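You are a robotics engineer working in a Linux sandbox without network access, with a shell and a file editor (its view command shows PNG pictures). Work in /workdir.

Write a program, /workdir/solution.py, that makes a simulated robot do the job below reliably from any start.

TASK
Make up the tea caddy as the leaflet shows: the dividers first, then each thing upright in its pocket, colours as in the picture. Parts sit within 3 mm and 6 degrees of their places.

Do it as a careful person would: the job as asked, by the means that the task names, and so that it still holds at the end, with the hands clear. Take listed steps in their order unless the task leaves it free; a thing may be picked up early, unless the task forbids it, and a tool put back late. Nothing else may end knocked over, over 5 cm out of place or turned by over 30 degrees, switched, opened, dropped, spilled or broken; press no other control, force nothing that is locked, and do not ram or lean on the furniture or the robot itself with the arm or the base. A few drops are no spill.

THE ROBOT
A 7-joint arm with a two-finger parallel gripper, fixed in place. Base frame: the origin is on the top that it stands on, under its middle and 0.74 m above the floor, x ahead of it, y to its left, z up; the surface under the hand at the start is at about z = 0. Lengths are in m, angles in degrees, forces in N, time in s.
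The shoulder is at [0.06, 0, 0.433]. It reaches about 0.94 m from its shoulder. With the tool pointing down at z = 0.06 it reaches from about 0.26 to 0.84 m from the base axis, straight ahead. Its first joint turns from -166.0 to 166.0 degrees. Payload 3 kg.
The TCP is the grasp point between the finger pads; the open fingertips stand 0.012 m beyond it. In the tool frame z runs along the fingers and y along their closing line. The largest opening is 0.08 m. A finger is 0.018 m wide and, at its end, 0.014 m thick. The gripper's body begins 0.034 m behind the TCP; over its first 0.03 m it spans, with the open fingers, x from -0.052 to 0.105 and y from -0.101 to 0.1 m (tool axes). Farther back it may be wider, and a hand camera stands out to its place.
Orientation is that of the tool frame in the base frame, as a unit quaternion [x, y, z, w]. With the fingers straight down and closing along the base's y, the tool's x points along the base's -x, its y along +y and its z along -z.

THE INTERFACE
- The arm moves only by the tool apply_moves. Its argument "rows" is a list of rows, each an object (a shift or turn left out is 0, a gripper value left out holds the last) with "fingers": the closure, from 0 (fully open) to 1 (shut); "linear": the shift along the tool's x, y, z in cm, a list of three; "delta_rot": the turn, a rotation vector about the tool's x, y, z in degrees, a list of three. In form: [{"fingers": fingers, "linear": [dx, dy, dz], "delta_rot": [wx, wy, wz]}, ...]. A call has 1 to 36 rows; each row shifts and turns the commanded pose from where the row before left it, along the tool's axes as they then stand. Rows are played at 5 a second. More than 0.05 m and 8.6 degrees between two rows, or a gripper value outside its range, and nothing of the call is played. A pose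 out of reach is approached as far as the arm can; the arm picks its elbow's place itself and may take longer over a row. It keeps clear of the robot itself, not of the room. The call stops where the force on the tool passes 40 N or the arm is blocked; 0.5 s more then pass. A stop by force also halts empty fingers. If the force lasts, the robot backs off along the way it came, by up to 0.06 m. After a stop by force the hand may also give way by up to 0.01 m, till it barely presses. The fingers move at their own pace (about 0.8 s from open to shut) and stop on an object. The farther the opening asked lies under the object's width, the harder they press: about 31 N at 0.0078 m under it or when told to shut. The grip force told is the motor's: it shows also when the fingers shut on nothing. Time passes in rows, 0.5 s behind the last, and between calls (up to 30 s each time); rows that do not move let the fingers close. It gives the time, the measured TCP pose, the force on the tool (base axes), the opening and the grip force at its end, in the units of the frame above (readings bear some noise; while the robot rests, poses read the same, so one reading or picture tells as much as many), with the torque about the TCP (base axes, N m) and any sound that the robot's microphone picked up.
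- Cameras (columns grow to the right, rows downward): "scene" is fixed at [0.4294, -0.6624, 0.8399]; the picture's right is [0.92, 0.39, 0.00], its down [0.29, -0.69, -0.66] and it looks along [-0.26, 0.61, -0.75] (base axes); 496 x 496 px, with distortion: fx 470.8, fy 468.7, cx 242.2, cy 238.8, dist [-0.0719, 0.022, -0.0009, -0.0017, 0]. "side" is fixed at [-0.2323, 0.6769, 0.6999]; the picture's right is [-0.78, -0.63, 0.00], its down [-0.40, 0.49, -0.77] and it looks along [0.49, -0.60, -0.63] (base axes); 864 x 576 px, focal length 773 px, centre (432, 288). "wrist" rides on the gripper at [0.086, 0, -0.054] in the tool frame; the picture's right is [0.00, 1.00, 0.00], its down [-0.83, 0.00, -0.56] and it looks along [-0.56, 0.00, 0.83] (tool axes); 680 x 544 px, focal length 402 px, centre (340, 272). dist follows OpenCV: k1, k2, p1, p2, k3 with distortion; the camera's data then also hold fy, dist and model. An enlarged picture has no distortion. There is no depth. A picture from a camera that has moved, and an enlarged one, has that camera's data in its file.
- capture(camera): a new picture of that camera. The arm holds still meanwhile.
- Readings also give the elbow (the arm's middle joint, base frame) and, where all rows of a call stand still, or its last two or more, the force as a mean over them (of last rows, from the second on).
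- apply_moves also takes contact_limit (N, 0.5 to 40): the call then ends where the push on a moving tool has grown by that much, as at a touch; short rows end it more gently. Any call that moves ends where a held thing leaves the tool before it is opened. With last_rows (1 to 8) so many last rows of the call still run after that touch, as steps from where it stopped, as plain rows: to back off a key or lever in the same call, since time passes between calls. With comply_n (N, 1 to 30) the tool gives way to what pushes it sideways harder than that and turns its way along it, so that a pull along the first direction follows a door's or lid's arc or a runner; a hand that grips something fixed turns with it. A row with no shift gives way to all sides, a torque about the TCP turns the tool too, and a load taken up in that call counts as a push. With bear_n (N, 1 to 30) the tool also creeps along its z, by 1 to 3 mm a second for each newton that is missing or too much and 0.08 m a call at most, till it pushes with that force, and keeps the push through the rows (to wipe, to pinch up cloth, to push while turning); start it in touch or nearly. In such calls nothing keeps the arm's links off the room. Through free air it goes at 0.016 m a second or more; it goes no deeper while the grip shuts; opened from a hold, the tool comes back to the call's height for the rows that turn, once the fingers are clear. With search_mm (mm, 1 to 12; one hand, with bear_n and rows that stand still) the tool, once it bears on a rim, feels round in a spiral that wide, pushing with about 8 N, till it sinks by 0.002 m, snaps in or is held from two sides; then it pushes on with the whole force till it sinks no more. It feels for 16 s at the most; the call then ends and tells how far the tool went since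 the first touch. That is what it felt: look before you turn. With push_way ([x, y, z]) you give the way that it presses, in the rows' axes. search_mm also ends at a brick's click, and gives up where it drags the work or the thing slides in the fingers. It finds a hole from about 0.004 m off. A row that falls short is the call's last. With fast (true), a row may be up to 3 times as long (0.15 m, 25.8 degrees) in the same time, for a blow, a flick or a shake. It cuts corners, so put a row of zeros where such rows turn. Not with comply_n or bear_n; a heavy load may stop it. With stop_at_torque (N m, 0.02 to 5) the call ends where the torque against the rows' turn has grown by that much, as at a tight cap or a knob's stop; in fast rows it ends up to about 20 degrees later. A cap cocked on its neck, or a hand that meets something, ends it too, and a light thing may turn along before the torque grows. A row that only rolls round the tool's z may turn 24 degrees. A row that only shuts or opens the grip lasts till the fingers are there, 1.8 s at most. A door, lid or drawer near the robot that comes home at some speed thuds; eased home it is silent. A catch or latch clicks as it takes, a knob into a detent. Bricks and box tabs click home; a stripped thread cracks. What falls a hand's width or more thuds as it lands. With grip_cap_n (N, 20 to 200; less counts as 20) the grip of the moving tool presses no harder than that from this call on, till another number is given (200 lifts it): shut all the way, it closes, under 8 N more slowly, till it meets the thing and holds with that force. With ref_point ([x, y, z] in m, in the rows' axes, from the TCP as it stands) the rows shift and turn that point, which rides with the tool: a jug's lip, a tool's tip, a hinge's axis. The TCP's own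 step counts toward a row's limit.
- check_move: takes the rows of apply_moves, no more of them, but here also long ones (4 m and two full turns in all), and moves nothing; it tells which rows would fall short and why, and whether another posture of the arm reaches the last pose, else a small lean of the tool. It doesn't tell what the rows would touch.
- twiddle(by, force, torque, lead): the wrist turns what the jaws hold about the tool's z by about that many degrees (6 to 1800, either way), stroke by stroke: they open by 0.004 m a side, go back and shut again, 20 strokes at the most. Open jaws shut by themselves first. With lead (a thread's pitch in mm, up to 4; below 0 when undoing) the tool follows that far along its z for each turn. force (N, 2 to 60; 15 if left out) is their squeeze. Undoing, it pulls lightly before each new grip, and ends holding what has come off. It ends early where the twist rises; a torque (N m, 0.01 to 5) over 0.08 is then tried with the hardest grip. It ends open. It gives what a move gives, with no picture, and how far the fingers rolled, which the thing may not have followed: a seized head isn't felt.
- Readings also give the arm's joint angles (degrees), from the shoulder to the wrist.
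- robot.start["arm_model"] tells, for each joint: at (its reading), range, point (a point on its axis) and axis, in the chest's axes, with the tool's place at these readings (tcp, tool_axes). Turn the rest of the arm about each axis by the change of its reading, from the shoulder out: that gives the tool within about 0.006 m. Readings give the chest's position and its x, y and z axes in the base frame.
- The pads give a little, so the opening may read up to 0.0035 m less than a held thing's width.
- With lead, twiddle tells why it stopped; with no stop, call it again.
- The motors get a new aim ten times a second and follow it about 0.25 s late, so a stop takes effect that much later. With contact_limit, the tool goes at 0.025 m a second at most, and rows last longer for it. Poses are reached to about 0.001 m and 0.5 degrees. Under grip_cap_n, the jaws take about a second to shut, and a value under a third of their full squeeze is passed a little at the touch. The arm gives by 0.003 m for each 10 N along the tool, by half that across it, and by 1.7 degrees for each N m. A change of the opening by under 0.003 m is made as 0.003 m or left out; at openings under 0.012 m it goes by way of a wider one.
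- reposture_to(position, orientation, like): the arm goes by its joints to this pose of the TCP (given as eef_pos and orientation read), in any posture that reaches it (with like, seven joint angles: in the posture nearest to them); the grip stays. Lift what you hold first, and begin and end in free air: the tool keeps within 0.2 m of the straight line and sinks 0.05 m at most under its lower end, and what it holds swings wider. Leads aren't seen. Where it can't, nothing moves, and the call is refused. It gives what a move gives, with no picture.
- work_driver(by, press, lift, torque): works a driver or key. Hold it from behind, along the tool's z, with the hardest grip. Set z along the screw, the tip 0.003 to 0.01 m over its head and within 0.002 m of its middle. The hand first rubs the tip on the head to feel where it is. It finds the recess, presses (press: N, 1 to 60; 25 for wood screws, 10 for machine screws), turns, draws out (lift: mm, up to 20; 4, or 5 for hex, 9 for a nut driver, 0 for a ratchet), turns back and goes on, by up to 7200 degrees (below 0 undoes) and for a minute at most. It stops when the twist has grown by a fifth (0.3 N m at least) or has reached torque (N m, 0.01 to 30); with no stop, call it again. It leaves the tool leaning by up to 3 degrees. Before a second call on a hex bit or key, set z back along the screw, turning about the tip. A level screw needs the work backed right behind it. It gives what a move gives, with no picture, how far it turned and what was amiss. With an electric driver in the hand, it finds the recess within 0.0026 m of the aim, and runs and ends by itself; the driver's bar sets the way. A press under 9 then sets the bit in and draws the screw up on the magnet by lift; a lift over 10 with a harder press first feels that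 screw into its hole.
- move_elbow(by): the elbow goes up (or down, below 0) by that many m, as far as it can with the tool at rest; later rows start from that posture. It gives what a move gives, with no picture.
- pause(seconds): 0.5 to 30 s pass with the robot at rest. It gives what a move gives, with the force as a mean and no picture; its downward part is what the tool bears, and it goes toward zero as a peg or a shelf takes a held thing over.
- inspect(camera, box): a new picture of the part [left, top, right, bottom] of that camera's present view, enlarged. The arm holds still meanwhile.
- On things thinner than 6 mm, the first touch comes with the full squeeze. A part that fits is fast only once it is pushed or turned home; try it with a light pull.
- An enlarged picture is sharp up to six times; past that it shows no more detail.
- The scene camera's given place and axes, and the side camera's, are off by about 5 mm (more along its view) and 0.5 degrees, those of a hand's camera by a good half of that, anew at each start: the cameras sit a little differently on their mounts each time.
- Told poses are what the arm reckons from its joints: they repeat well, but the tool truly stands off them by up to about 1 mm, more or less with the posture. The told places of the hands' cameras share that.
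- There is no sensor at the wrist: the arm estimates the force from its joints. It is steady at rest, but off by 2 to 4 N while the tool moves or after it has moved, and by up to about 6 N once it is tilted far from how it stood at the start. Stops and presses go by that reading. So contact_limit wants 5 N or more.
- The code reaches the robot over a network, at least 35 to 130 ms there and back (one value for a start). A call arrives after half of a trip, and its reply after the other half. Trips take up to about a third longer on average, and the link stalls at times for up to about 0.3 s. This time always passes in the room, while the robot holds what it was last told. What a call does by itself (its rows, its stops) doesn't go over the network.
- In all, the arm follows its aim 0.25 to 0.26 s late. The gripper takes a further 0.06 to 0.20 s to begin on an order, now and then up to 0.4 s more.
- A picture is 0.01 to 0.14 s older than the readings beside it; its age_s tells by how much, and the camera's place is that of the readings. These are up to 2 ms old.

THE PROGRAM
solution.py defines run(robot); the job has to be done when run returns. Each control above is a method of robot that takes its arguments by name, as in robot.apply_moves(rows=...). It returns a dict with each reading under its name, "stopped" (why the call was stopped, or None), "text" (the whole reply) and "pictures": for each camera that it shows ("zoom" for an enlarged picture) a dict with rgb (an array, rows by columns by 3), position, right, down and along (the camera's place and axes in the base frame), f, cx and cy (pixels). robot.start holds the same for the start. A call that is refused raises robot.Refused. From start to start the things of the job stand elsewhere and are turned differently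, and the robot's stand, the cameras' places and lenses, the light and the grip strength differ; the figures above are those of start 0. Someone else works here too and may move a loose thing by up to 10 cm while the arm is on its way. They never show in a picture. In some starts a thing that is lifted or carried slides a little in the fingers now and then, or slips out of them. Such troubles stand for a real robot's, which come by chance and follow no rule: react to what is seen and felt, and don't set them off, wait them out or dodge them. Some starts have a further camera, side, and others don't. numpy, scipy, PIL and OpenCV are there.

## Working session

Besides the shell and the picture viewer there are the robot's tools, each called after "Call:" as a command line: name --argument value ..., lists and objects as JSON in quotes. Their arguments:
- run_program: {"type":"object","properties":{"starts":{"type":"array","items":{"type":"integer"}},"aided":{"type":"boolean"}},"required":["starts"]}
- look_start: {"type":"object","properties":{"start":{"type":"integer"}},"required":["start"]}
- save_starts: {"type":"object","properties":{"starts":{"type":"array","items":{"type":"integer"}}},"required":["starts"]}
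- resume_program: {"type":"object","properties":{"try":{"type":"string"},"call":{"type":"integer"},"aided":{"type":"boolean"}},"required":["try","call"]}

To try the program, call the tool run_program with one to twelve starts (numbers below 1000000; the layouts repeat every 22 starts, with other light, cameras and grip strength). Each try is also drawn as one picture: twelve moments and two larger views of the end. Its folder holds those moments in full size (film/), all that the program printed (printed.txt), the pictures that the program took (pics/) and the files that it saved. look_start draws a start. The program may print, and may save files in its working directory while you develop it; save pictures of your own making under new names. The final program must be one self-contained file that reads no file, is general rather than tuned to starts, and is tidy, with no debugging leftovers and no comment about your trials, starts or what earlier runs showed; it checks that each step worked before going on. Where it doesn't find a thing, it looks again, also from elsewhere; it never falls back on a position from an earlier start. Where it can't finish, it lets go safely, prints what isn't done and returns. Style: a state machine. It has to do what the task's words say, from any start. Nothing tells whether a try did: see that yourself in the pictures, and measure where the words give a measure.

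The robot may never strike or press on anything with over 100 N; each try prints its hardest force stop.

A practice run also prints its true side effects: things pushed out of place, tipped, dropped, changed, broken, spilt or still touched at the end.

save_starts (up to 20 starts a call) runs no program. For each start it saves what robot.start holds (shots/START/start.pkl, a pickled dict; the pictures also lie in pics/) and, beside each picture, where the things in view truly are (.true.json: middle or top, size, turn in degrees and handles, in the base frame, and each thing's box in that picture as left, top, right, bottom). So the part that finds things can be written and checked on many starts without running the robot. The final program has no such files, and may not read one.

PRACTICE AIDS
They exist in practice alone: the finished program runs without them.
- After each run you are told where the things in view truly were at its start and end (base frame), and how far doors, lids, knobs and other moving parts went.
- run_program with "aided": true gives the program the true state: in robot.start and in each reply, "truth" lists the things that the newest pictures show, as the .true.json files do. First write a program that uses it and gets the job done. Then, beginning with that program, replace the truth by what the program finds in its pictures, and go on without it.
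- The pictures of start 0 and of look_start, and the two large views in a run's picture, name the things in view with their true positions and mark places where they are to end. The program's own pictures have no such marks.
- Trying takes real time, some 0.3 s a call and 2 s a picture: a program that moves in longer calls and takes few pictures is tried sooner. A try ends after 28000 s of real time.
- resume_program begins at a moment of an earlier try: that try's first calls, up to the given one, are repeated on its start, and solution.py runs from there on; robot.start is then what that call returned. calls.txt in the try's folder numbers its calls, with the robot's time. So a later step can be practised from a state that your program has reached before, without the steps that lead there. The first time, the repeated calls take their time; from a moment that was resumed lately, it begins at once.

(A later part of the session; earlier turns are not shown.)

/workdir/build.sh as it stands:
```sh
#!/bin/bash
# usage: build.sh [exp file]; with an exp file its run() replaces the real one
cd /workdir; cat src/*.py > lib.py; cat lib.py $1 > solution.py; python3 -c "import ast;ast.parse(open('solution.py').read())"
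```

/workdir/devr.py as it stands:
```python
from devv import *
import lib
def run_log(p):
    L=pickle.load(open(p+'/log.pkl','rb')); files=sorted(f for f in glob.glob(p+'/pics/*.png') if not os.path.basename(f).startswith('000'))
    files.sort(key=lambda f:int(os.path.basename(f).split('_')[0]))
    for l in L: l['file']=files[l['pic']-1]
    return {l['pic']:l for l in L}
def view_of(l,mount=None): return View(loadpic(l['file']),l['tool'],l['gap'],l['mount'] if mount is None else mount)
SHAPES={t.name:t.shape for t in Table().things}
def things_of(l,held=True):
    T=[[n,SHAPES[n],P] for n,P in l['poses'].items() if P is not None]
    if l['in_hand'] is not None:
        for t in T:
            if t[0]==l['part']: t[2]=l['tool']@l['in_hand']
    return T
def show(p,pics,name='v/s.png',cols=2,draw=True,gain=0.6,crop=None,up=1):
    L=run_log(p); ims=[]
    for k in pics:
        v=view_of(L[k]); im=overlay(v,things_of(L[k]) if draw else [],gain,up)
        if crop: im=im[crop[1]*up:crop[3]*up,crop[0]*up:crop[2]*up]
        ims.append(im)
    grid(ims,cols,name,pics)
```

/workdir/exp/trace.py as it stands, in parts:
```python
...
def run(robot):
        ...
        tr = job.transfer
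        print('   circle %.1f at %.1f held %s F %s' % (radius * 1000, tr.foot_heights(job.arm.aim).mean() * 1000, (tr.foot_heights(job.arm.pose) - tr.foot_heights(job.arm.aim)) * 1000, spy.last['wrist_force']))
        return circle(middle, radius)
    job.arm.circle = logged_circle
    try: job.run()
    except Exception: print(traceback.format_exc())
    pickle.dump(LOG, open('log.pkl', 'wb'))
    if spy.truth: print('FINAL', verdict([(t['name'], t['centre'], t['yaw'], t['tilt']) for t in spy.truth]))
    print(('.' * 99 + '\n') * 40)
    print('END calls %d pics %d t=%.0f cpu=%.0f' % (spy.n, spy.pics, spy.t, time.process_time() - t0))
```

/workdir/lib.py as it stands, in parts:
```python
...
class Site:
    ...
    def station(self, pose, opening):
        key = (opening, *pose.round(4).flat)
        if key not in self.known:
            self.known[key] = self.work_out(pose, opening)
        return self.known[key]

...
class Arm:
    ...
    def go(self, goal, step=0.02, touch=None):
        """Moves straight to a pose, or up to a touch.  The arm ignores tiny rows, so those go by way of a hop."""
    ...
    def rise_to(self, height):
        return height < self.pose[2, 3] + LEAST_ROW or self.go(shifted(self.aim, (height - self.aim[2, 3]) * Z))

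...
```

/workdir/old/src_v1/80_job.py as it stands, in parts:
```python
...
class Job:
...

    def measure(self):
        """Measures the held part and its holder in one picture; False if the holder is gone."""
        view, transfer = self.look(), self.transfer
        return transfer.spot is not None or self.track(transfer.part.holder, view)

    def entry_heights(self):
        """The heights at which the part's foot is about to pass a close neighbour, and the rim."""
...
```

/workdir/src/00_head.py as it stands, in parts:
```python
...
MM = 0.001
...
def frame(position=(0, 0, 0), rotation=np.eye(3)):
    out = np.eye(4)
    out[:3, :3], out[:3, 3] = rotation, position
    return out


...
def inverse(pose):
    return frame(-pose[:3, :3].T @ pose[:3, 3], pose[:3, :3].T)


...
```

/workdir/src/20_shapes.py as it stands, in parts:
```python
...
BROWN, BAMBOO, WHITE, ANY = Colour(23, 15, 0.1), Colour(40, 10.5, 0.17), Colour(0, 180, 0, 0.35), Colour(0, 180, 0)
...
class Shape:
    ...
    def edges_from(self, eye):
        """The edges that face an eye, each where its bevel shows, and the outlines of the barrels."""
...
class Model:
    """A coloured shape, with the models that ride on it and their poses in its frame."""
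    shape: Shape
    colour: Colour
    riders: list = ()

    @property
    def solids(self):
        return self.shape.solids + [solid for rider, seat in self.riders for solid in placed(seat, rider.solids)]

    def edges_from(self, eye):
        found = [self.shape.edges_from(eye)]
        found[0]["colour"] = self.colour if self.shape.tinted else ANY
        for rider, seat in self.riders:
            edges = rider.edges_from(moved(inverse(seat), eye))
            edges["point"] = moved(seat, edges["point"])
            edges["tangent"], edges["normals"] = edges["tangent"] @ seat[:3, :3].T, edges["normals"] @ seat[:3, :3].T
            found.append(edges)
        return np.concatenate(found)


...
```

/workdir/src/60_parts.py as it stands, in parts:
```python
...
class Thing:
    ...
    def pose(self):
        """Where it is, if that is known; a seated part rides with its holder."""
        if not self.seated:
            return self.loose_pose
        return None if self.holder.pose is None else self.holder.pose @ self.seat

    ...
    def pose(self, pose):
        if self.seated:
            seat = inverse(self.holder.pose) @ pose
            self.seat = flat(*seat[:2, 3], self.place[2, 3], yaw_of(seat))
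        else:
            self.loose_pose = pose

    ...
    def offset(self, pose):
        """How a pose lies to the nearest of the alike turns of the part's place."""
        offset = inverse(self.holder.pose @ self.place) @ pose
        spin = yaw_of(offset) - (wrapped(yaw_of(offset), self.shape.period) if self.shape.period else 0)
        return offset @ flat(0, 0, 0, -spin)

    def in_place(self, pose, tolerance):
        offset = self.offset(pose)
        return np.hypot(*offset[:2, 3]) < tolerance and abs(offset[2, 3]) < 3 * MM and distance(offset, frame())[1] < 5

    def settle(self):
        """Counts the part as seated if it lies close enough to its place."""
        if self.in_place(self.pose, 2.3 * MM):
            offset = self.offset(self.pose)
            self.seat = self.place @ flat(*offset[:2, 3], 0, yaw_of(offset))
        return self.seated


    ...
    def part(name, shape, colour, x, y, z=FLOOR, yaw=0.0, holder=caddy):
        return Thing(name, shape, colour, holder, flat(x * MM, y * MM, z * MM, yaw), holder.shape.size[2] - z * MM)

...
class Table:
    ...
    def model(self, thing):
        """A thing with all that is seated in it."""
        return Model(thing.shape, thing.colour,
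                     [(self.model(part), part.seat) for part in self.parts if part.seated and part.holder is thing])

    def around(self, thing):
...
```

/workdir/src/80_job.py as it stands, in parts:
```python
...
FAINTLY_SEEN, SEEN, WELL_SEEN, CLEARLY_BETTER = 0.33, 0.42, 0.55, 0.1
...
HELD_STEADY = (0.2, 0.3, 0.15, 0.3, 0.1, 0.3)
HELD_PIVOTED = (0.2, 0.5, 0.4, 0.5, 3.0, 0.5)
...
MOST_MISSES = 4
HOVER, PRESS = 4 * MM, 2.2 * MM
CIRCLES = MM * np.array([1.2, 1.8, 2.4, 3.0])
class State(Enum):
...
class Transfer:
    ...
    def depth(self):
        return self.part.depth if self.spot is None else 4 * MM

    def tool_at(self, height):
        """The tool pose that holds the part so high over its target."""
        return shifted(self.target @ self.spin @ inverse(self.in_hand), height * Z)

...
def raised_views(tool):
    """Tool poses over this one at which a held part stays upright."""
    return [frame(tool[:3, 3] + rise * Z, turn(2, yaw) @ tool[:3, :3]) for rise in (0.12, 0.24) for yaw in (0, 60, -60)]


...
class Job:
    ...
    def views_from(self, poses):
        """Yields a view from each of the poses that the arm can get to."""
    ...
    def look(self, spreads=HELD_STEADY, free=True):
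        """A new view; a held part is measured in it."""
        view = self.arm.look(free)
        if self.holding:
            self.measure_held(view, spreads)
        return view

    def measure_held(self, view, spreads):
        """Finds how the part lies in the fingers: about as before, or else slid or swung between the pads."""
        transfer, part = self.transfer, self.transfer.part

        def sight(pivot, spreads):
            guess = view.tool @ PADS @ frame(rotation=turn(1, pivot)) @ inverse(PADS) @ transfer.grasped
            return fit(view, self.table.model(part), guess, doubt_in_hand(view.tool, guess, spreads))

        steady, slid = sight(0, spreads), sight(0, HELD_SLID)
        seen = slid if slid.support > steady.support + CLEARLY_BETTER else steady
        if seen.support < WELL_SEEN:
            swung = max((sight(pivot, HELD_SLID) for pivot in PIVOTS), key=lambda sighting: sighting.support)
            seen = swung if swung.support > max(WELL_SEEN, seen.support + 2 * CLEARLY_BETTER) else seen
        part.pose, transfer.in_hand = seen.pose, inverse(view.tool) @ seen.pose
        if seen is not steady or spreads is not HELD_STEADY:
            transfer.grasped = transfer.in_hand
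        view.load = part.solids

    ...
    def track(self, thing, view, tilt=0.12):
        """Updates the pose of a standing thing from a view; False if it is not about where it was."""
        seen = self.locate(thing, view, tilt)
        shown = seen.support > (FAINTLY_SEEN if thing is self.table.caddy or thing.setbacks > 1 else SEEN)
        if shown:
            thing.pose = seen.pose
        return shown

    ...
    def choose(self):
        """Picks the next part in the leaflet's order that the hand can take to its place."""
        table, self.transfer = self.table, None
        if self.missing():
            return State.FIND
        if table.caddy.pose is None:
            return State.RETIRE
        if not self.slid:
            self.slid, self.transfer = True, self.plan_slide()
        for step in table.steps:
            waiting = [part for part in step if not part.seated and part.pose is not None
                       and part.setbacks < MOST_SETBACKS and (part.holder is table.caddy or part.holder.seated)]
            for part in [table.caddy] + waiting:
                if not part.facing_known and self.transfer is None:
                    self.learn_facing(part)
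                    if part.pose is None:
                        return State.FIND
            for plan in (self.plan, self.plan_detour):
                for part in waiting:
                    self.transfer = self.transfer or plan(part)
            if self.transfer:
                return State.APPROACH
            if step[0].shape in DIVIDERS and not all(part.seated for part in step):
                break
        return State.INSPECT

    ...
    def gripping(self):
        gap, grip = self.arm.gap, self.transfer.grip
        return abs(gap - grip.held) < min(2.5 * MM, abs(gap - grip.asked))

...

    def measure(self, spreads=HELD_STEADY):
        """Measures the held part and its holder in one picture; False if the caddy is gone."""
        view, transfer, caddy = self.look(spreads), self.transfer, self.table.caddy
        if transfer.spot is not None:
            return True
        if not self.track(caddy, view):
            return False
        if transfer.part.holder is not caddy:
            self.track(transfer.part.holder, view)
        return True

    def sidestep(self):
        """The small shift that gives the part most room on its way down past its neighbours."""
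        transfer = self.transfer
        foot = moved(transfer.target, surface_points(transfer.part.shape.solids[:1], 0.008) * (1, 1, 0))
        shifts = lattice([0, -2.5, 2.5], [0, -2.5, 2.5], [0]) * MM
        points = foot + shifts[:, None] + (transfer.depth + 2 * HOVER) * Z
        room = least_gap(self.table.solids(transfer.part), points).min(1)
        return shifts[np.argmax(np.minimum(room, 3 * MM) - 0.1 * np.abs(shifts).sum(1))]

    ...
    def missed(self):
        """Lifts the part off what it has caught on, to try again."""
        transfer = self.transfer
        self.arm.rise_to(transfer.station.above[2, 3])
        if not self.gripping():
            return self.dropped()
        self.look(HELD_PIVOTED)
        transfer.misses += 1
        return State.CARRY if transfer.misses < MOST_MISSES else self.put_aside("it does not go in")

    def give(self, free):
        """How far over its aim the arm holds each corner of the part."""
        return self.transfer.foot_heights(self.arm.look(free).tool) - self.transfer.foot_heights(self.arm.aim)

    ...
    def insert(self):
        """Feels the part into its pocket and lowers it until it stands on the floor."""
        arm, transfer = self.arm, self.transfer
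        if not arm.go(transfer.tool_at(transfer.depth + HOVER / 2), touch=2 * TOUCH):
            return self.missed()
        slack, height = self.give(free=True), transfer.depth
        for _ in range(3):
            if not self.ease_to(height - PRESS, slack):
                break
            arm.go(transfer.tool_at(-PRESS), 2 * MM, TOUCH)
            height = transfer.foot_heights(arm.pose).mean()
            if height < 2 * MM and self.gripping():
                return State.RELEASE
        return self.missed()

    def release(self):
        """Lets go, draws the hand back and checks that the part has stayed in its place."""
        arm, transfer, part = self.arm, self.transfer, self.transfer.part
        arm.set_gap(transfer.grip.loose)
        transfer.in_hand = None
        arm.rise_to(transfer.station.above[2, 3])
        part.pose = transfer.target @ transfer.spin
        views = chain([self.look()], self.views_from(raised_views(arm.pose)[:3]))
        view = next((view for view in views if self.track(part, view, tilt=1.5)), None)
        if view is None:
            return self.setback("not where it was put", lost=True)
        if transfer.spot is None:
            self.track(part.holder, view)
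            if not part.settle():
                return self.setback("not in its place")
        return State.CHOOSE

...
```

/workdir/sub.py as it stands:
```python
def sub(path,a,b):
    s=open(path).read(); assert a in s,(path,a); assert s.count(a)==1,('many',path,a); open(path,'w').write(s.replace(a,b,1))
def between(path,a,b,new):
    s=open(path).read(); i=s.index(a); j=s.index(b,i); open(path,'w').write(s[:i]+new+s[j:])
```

View /workdir/v/s.png

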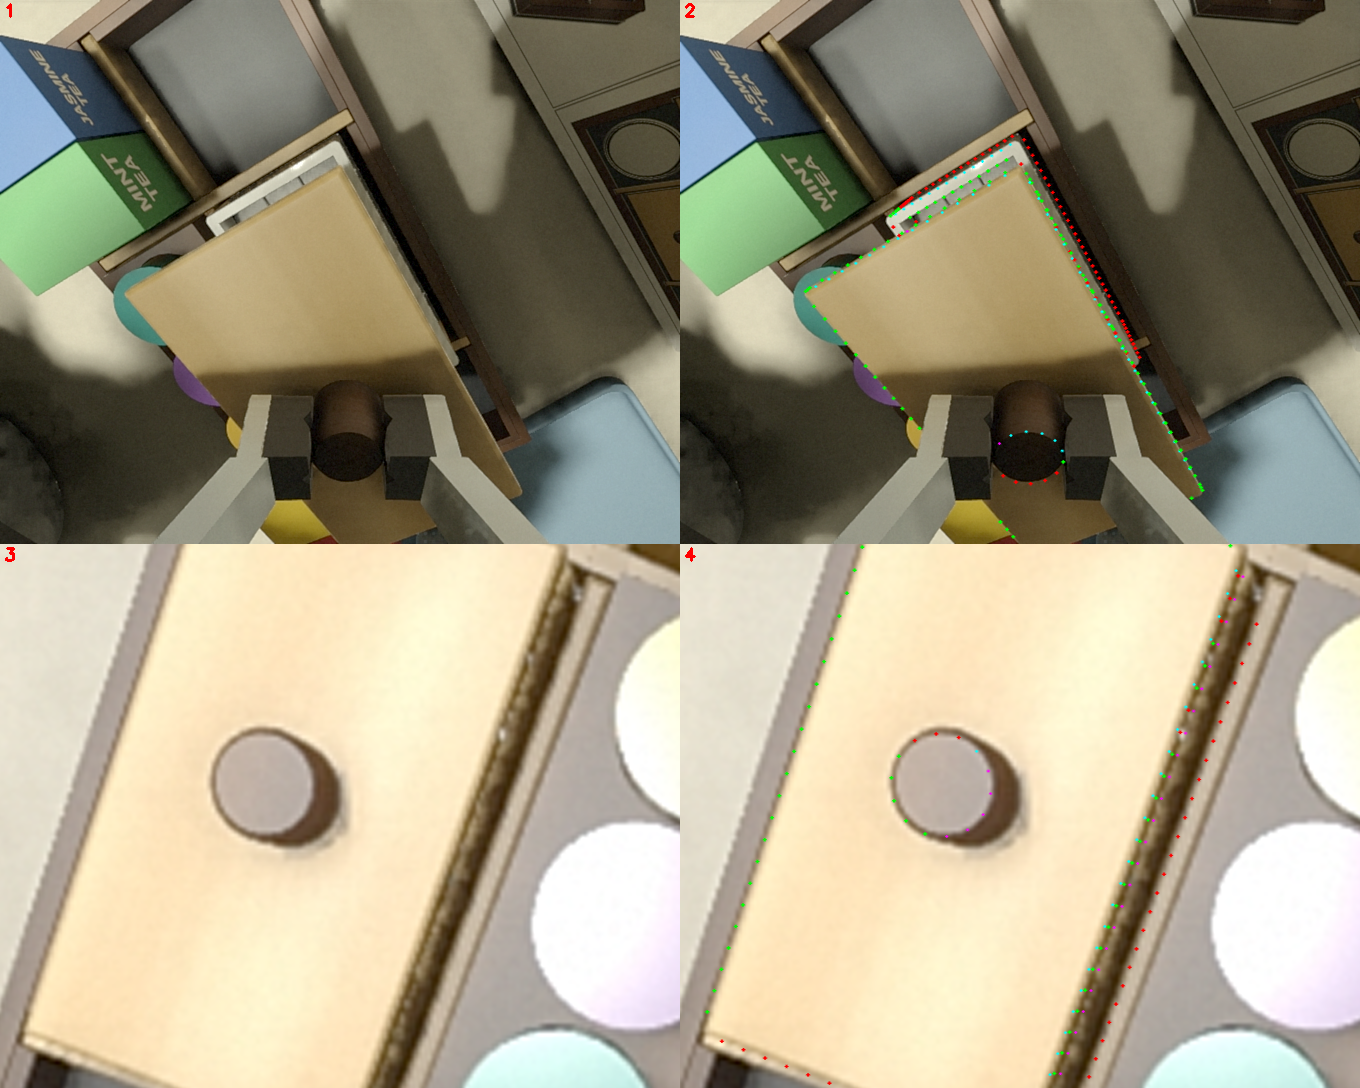

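```bash
cd /workdir && grep -h "mount" runs/020*/printed.txt; sed -n '/^APPROACH long/,/^INSERT left divider #97/p' runs/020_start9/printed.txt | cut -c1-170 | head -60; sed -n '/it does not go in/,/^CHOOSE right/p' runs/020_start9/printed.txt | cut -c1-170 | head -50; python3 - <<'EOF'
from devr import *
show('runs/020_start9',[22,23],gain=0.7)
EOF
```

```text
   mount [ 1.91  1.26 -2.62 -0.19 -0.   -0.23]
   mount [ 0.05  0.9  -3.37 -0.13 -0.11 -0.1 ]
   mount [-3.58 -1.    2.81  0.24  0.4   0.32]
   mount [-1.67 -0.62 -0.65 -0.25 -0.26 -0.19]
   mount [-1.52 -1.42  3.49 -0.21  0.01  0.1 ]
   mount [-1.03 -2.24  3.07 -0.1  -0.13 -0.07]
APPROACH long divider #25 t=34 cpu=26 
   p9 long divider sup [0.79 0.79] len 471 moved [ 0.45 -0.06  0.28 -0.  ] err [-1.71  0.05 -1.32] yaw 0.30 tilt 0.01/0
   p10 long divider sup [0.89 0.89] len 440 moved [ 0.05 -0.15  0.2   0.01] err [-1.66 -0.09 -1.13] yaw 0.31 tilt 0.01/0
GRASP long divider #32 t=66 cpu=26 
   p12 held sup [0.74 0.74] gap 4.4 d [ 0.06 -0.36 -0.43  0.21  0.05 -0.08] err [-1.49  0.23 -0.76] yaw 0.37 tilt 0.08/0
   p13 held sup [0.68 0.7 ] gap 4.4 d [ 0.07 -0.31 -0.42  0.24  0.05 -0.12] err [-1.42 -0.33 -0.92] yaw 0.40 tilt 0.12/0
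CARRY long divider #38 t=71 cpu=27 
ALIGN long divider #41 t=76 cpu=27 
   p14 held sup [0.69 0.74] gap 4.4 d [ 0.08 -0.39 -0.43  0.23  0.05 -0.09] err [-1.84  0.66 -1.01] yaw -0.10 tilt 0.05/0
   p14 caddy sup [0.76 0.76] len 1194 moved [-0.02  0.63  0.32 -0.02] err [-1.6   0.35 -0.65] yaw -0.05 tilt 0.03/0
   p15 held sup [0.72 0.75] gap 4.4 d [ 0.09 -0.34 -0.45  0.24  0.05 -0.12] err [-1.23  0.6  -1.15] yaw -0.04 tilt 0.04/0
   p15 caddy sup [0.76 0.76] len 925 moved [-0.05  0.12  0.21  0.  ] err [-1.64  0.47 -0.44] yaw -0.05 tilt 0.05/0
INSERT long divider #45 t=80 cpu=28 
   #50 apply_moves stopped: stopped in row 11: touch z=0.0306 F=[-0.4, 0.3, -0.1] gap=0.0044
   inserted [ 0.24  0.16 -0.09  0.07  0.04  0.08] F [-0.4, 0.3, -0.1]
RELEASE long divider #50 t=86 cpu=28 
   p18 long divider sup [0.83 0.82] len 471 moved [ 0.16 -0.11  0.06  0.07] err [-1.81  0.59 -0.38] yaw 0.02 tilt 0.53/0
   p18 caddy sup [0.71 0.71] len 1138 moved [ 0.07  0.08 -0.39  0.01] err [-1.57  0.55 -0.83] yaw -0.03 tilt 0.04/0
   seat [-0.17 -0.12  0.    0.    0.    0.06]
CHOOSE long divider #53 t=89 cpu=28 
   plan left divider grip [-9.  0. 22.] yaw 360 lean -0 cost 186 
APPROACH left divider #53 t=89 cpu=28 
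   p19 left divider sup [0.76 0.82] len 311 moved [ 0.13 -0.03 -0.08 -0.18] err [-1.92 -0.73  0.71] yaw 0.28 tilt 0.05/0
   p20 left divider sup [0.69 0.71] len 326 moved [ 0.23  0.34 -0.34  0.04] err [-1.7  -0.39  0.37] yaw 0.33 tilt 0.05/0
GRASP left divider #60 t=102 cpu=29 
   p22 held sup [0.72 0.89] gap 4.4 d [-0.32 -0.08 -1.73 -0.49 -1.53 -0.15] err [-1.81 -0.99  2.  ] yaw 0.51 tilt 1.53/0
   p23 held sup [0.94 0.94] gap 4.4 d [-0.28 -0.1  -1.73 -0.43 -1.53 -0.15] err [-1.96 -0.73  1.77] yaw 0.50 tilt 1.49/0
CARRY left divider #66 t=108 cpu=29 
ALIGN left divider #69 t=113 cpu=29 
   p24 held sup [0.92 0.93] gap 4.4 d [-0.27 -0.15 -1.73 -0.42 -1.53 -0.11] err [-2.65  0.05  2.1 ] yaw 0.04 tilt 0.16/2
   p24 caddy sup [0.6 0.6] len 1871 moved [-1.17 -0.36  0.07 -0.07] err [-2.7   0.17 -0.77] yaw -0.10 tilt 0.21/0
   p25 held sup [0.92 0.93] gap 4.4 d [-0.25 -0.15 -1.73 -0.42 -1.52 -0.11] err [-1.85  0.73  1.71] yaw 0.05 tilt 0.36/1
   p25 caddy sup [0.62 0.62] len 1279 moved [ 0.1  -0.12  0.3  -0.  ] err [-2.61  0.05 -0.47] yaw -0.10 tilt 0.19/0
INSERT left divider #73 t=117 cpu=30 
   #78 apply_moves stopped: stopped in row 11: touch z=0.0320 F=[-0.1, -0.2, 3.0] gap=0.0044
   circle 1.2 at 0.4 held [1.59 2.45 2.46 1.59] F [-0.3, 0.2, 7.2]
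   circle 1.8 at 0.4 held [1.66 2.44 2.45 1.67] F [0.1, 0.7, 6.6]
   circle 2.4 at -0.2 held [2.24 2.91 2.92 2.25] F [0.3, 1.5, 9.9]
   circle 3.0 at -0.8 held [2.91 3.48 3.49 2.92] F [0.7, 2.2, 9.7]
   p33 held sup [0.6  0.59] gap 4.4 d [-0.56 -0.13 -1.91 -0.51 -2.58  0.02] err [-1.89  0.91  1.91] yaw -0.11 tilt 1.43/0
   p34 held sup [0.91 0.91] gap 4.4 d [-0.48 -0.26 -1.85 -0.34 -2.46  0.02] err [-2.12  0.87  2.28] yaw -0.13 tilt 1.10/0
   inserted [ 0.48  0.15 85.85  0.28  0.88 -0.04] F [-0.1, -0.6, 0.4]
CARRY left divider #91 t=139 cpu=30 miss 1
ALIGN left divider #93 t=142 cpu=30 miss 1
   p35 held sup [0.92 0.94] gap 4.4 d [-0.45 -0.26 -1.86 -0.26 -2.46 -0.02] err [-1.81  0.68  2.26] yaw -0.09 tilt 0.10/1
   p35 caddy sup [0.62 0.62] len 1852 moved [-0.02  0.14 -0.14  0.01] err [-2.61  0.19 -0.61] yaw -0.09 tilt 0.26/0
   p36 held sup [0.93 0.93] gap 4.4 d [-0.45 -0.25 -1.86 -0.26 -2.45 -0.05] err [-2.32  0.9   1.39] yaw -0.07 tilt 0.11/1
   p36 caddy sup [0.63 0.64] len 1284 moved [ 0.13 -0.07 -0.02 -0.  ] err [-2.5   0.11 -0.63] yaw -0.09 tilt 0.20/0
INSERT left divider #97 t=146 cpu=31 miss 1
left divider: it does not go in
   inserted [ -22.82 -448.82   90.72   -0.79    0.68 -102.48] F [-1.0, 0.0, -0.8]
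CARRY left divider #163 t=224 cpu=33 
ALIGN left divider #166 t=229 cpu=33 
   p68 held sup [0.93 0.93] gap 4.4 d [-0.85 -0.29 -2.36 -0.22 -4.16 -0.03] err [-2.17 -0.94  1.36] yaw -0.01 tilt 0.11/1
   p69 held sup [0.93 0.95] gap 4.4 d [-0.89 -0.26 -2.36 -0.27 -4.16 -0.02] err [-1.89 -0.79  1.02] yaw 0.43 tilt 0.05/1
INSERT left divider #170 t=234 cpu=33 
   #175 apply_moves stopped: stopped in row 2: touch z=0.0253 F=[-0.1, 0.1, 0.1] gap=0.0044
   inserted [ 0.19  0.57  1.05 -0.37 -0.04  0.1 ] F [-0.1, 0.1, 0.1]
RELEASE left divider #175 t=238 cpu=34 
   p72 left divider sup [0.77 0.83] len 311 moved [ 0.05  0.41 -0.15  0.15] err [-1.54 -1.03  0.21] yaw 0.47 tilt 0.68/0
CHOOSE left divider #178 t=240 cpu=34 
   plan left divider grip [-9.  0. 22.] yaw 180 lean -0 cost 194 
APPROACH left divider #178 t=240 cpu=34 
   p73 left divider sup [0.81 0.87] len 311 moved [ 0.4   0.78 -0.14  0.02] err [-1.26 -0.19  0.07] yaw 0.49 tilt 0.05/0
   p74 left divider sup [0.88 0.89] len 285 moved [ 0.11 -0.02 -0.24 -0.02] err [-1.15 -0.21 -0.17] yaw 0.48 tilt 0.03/0
GRASP left divider #184 t=252 cpu=34 
   p76 held sup [0.91 0.93] gap 4.4 d [-0.96 -0.39 -0.77  0.24  0.04  0.01] err [-1.95 -0.13 -0.11] yaw 0.33 tilt 0.20/0
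   p77 held sup [0.88 0.91] gap 4.4 d [-0.95 -0.4  -0.75  0.28  0.03  0.01] err [-1.53  0.03 -0.36] yaw 0.32 tilt 0.24/0
CARRY left divider #190 t=257 cpu=34 
ALIGN left divider #193 t=262 cpu=34 
   p78 held sup [0.88 0.89] gap 4.4 d [-0.94 -0.38 -0.78  0.23  0.03 -0.08] err [-1.69 -0.33  0.48] yaw -0.25 tilt 0.41/1
   p78 caddy sup [0.6 0.6] len 1844 moved [ 0.99 -0.5   0.09 -0.  ] err [-1.1   0.28 -0.78] yaw -0.22 tilt 0.17/0
   p79 held sup [0.88 0.88] gap 4.4 d [-0.95 -0.42 -0.78  0.34  0.03 -0.09] err [-1.16  0.06  0.23] yaw -0.27 tilt 0.11/0
   p79 caddy sup [0.55 0.55] len 1283 moved [ 0.25 -0.05  0.05  0.02] err [-0.84  0.23 -0.73] yaw -0.21 tilt 0.14/0
INSERT left divider #197 t=266 cpu=36 
   #202 apply_moves stopped: stopped in row 11: touch z=0.0311 F=[-1.8, -1.8, -0.4] gap=0.0044
   inserted [ 0.25 -0.03  1.07 -0.06  0.07  0.  ] F [-1.8, -1.8, -0.4]
RELEASE left divider #202 t=272 cpu=36 
   p82 left divider sup [0.93 0.94] len 277 moved [ 0.29  0.25  0.08 -0.02] err [-0.85 -0.6  -0.73] yaw -0.22 tilt 0.88/0
   p82 caddy sup [0.59 0.59] len 1882 moved [ 0.05 -0.02 -0.01  0.02] err [-0.81  0.22 -0.74] yaw -0.18 tilt 0.19/0
   seat [ 0.31 -0.19  0.    0.    0.   -0.04]
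CHOOSE left divider #205 t=275 cpu=36 
   plan right divider grip [-9.  0. 22.] yaw 360 lean -0 cost 172 
APPROACH right divider #205 t=275 cpu=36 
   p83 right divider sup [0.8  0.82] len 289 moved [ 0.19 -1.23  0.47 -0.03] err [-1.69 -0.96 -0.61] yaw 0.40 tilt 0.01/0
   p84 right divider sup [0.84 0.83] len 326 moved [ 0.05 -0.07  0.27 -0.07] err [-1.65 -1.03 -0.34] yaw 0.32 tilt 0.01/0
GRASP right divider #212 t=289 cpu=37 
   p86 held sup [0.87 0.94] gap 4.4 d [-0.2  -0.02 -0.4  -0.39  0.01 -0.12] err [-1.83 -1.19 -0.17] yaw 0.49 tilt 0.10/0
   p87 held sup [0.85 0.88] gap 4.4 d [-0.13 -0.07 -0.4  -0.36  0.   -0.15] err [-2.36 -1.11 -0.88] yaw 0.54 tilt 0.05/0
CARRY right divider #218 t=294 cpu=37 
ALIGN right divider #221 t=300 cpu=37 
   p88 held sup [0.89 0.91] gap 4.4 d [-0.14 -0.11 -0.4  -0.32  0.01 -0.1 ] err [-2.47  0.03 -0.08] yaw -0.08 tilt 0.25/0
   p88 caddy sup [0.65 0.65] len 2034 moved [-1.36  0.28  0.28 -0.04] err [-2.09  0.52 -0.46] yaw -0.22 tilt 0.13/0
   p89 held sup [0.87 0.94] gap 4.4 d [-0.12 -0.07 -0.41 -0.32  0.01 -0.18] err [-2.1   0.62  0.24] yaw 0.03 tilt 0.29/0
   p89 caddy sup [0.66 0.67] len 1299 moved [0.07 0.18 0.15 0.02] err [-2.01  0.68 -0.31] yaw -0.20 tilt 0.16/0
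INSERT right divider #225 t=305 cpu=38 
   #230 apply_moves stopped: stopped in row 11: touch z=0.0310 F=[0.1, 0.5, 4.2] gap=0.0044
   inserted [-0.46  0.12  0.2   0.23  0.06  0.21] F [0.1, 0.5, 4.2]
RELEASE right divider #230 t=311 cpu=38 
```

View /workdir/v/s.png

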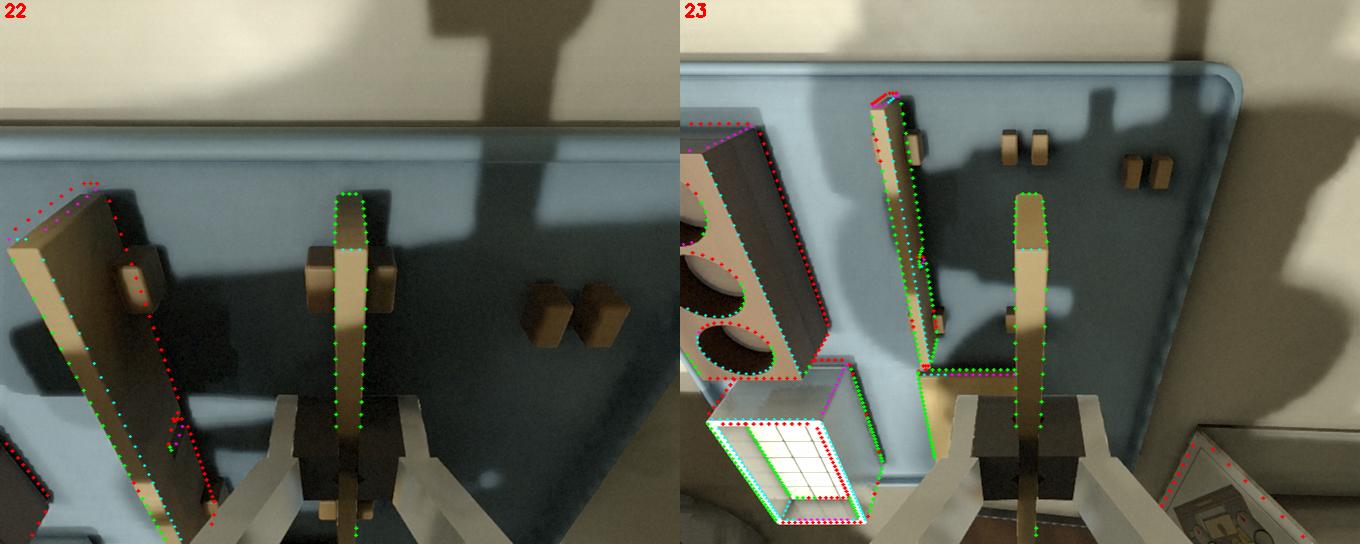

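```bash
cd /workdir && python3 - <<'EOF'
from sub import *
S='src/20_shapes.py'; T='src/60_parts.py'; J='src/80_job.py'
sub(S,'''    """A coloured shape, with the models that ride on it and their poses in its frame."""
    shape: Shape
    colour: Colour
    riders: list = ()
''','''    """A coloured shape, with the models that ride on it and their poses in its frame.

    Its edges are too dark to use up to the height to which it is sunk.
    """
    shape: Shape
    colour: Colour
    riders: list = ()
    sunk: float = -np.inf
''')
sub(S,'''        found = [self.shape.edges_from(eye)]
        found[0]["colour"] = self.colour if self.shape.tinted else ANY
''','''        own = self.shape.edges_from(eye)
        own["colour"] = self.colour if self.shape.tinted else ANY
        found = [own[own["point"][:, 2] > self.sunk]]
''')
sub(T,'''        return Model(thing.shape, thing.colour,
                     [(self.model(part), part.seat) for part in self.parts if part.seated and part.holder is thing])
''','''        riders = [(self.model(part), part.seat) for part in self.parts if part.seated and part.holder is thing]
        return Model(thing.shape, thing.colour, riders, thing.depth - 6 * MM if thing.seated else -np.inf)
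''')
sub(T,'''        """How a pose lies to the nearest of the alike turns of the part's place."""
        offset = inverse(self.holder.pose @ self.place) @ pose
''','''        """How the part's top lies, at a pose, to the nearest of the alike turns of its place."""
        top = frame(self.shape.size * Z)
        offset = inverse(self.holder.pose @ self.place @ top) @ pose @ top
''')
sub(J,'''        seen = slid if slid.support > steady.support + CLEARLY_BETTER else steady
''','''        possible = spreads is HELD_PIVOTED or slid.pose[2, 3] < steady.pose[2, 3] + 0.5 * MM
        seen = slid if possible and slid.support > steady.support + CLEARLY_BETTER else steady
''')
between(J,"    def measure(self, spreads=HELD_STEADY):","    def sidestep(self):",'''    def measure(self):
        """Measures the held part and the caddy in one picture; False if the caddy is needed and gone."""
        view = self.look()
        return self.transfer.spot is not None or self.track(self.table.caddy, view)

''')
sub(J,'''        self.look(HELD_PIVOTED)
        transfer.misses += 1
''','''        self.look(HELD_PIVOTED)
        if transfer.spot is None and holder is not caddy:
            for view in self.views_from(raised_views(transfer.station.above)[-1:]):
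                if self.track(caddy, view):
                    self.track(holder, view)
        transfer.misses += 1
''')
sub(J,'''        transfer = self.transfer
        self.arm.rise_to(transfer.station.above[2, 3])
        if not self.gripping():''','''        transfer, holder, caddy = self.transfer, self.transfer.part.holder, self.table.caddy
        self.arm.rise_to(transfer.station.above[2, 3])
        if not self.gripping():''')
sub(J,'''            if height < 2 * MM and self.gripping():
                return State.RELEASE
        return self.missed()
''','''            if height < min(4 * MM, transfer.depth / 2) and self.gripping():
                self.centre_holder(height)
                return State.RELEASE
        return self.missed()

    def centre_holder(self, height):
        """Uses the inserted part to draw its holder back, if that has been pushed aside in its own pocket."""
        holder = self.transfer.part.holder
        if self.transfer.spot is None and holder.seated and not holder.in_place(holder.pose, 1.5 * MM):
            holder.seat = holder.place
            self.arm.go(self.transfer.tool_at(height))
''')
sub(J,"            self.track(part.holder, view)\n            if not part.settle():","            self.track(self.table.caddy, view)\n            if not part.settle():")
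sub(J,"return self.part.depth if self.spot is None else 4 * MM","return self.part.depth if self.spot is None else SPOT_DEPTH")
sub(J,"HOVER, PRESS = 4 * MM, 2.2 * MM","HOVER, PRESS, SPOT_DEPTH = 4 * MM, 2.2 * MM, 8 * MM")
sub('exp/trace.py',"    print(('.' * 99 + '\\n') * 40)\n","    print((' ' * 1999 + '\\n') * 2)\n")
EOF
./build.sh exp/trace.py; sed -n '/def missed/,/def give/p' src/80_job.py
```

```text
    def missed(self):
        """Lifts the part off what it has caught on, to try again."""
        transfer, holder, caddy = self.transfer, self.transfer.part.holder, self.table.caddy
        self.arm.rise_to(transfer.station.above[2, 3])
        if not self.gripping():
            return self.dropped()
        self.look(HELD_PIVOTED)
        if transfer.spot is None and holder is not caddy:
            for view in self.views_from(raised_views(transfer.station.above)[-1:]):
                if self.track(caddy, view):
                    self.track(holder, view)
        transfer.misses += 1
        return State.CARRY if transfer.misses < MOST_MISSES else self.put_aside("it does not go in")

    def give(self, free):
```

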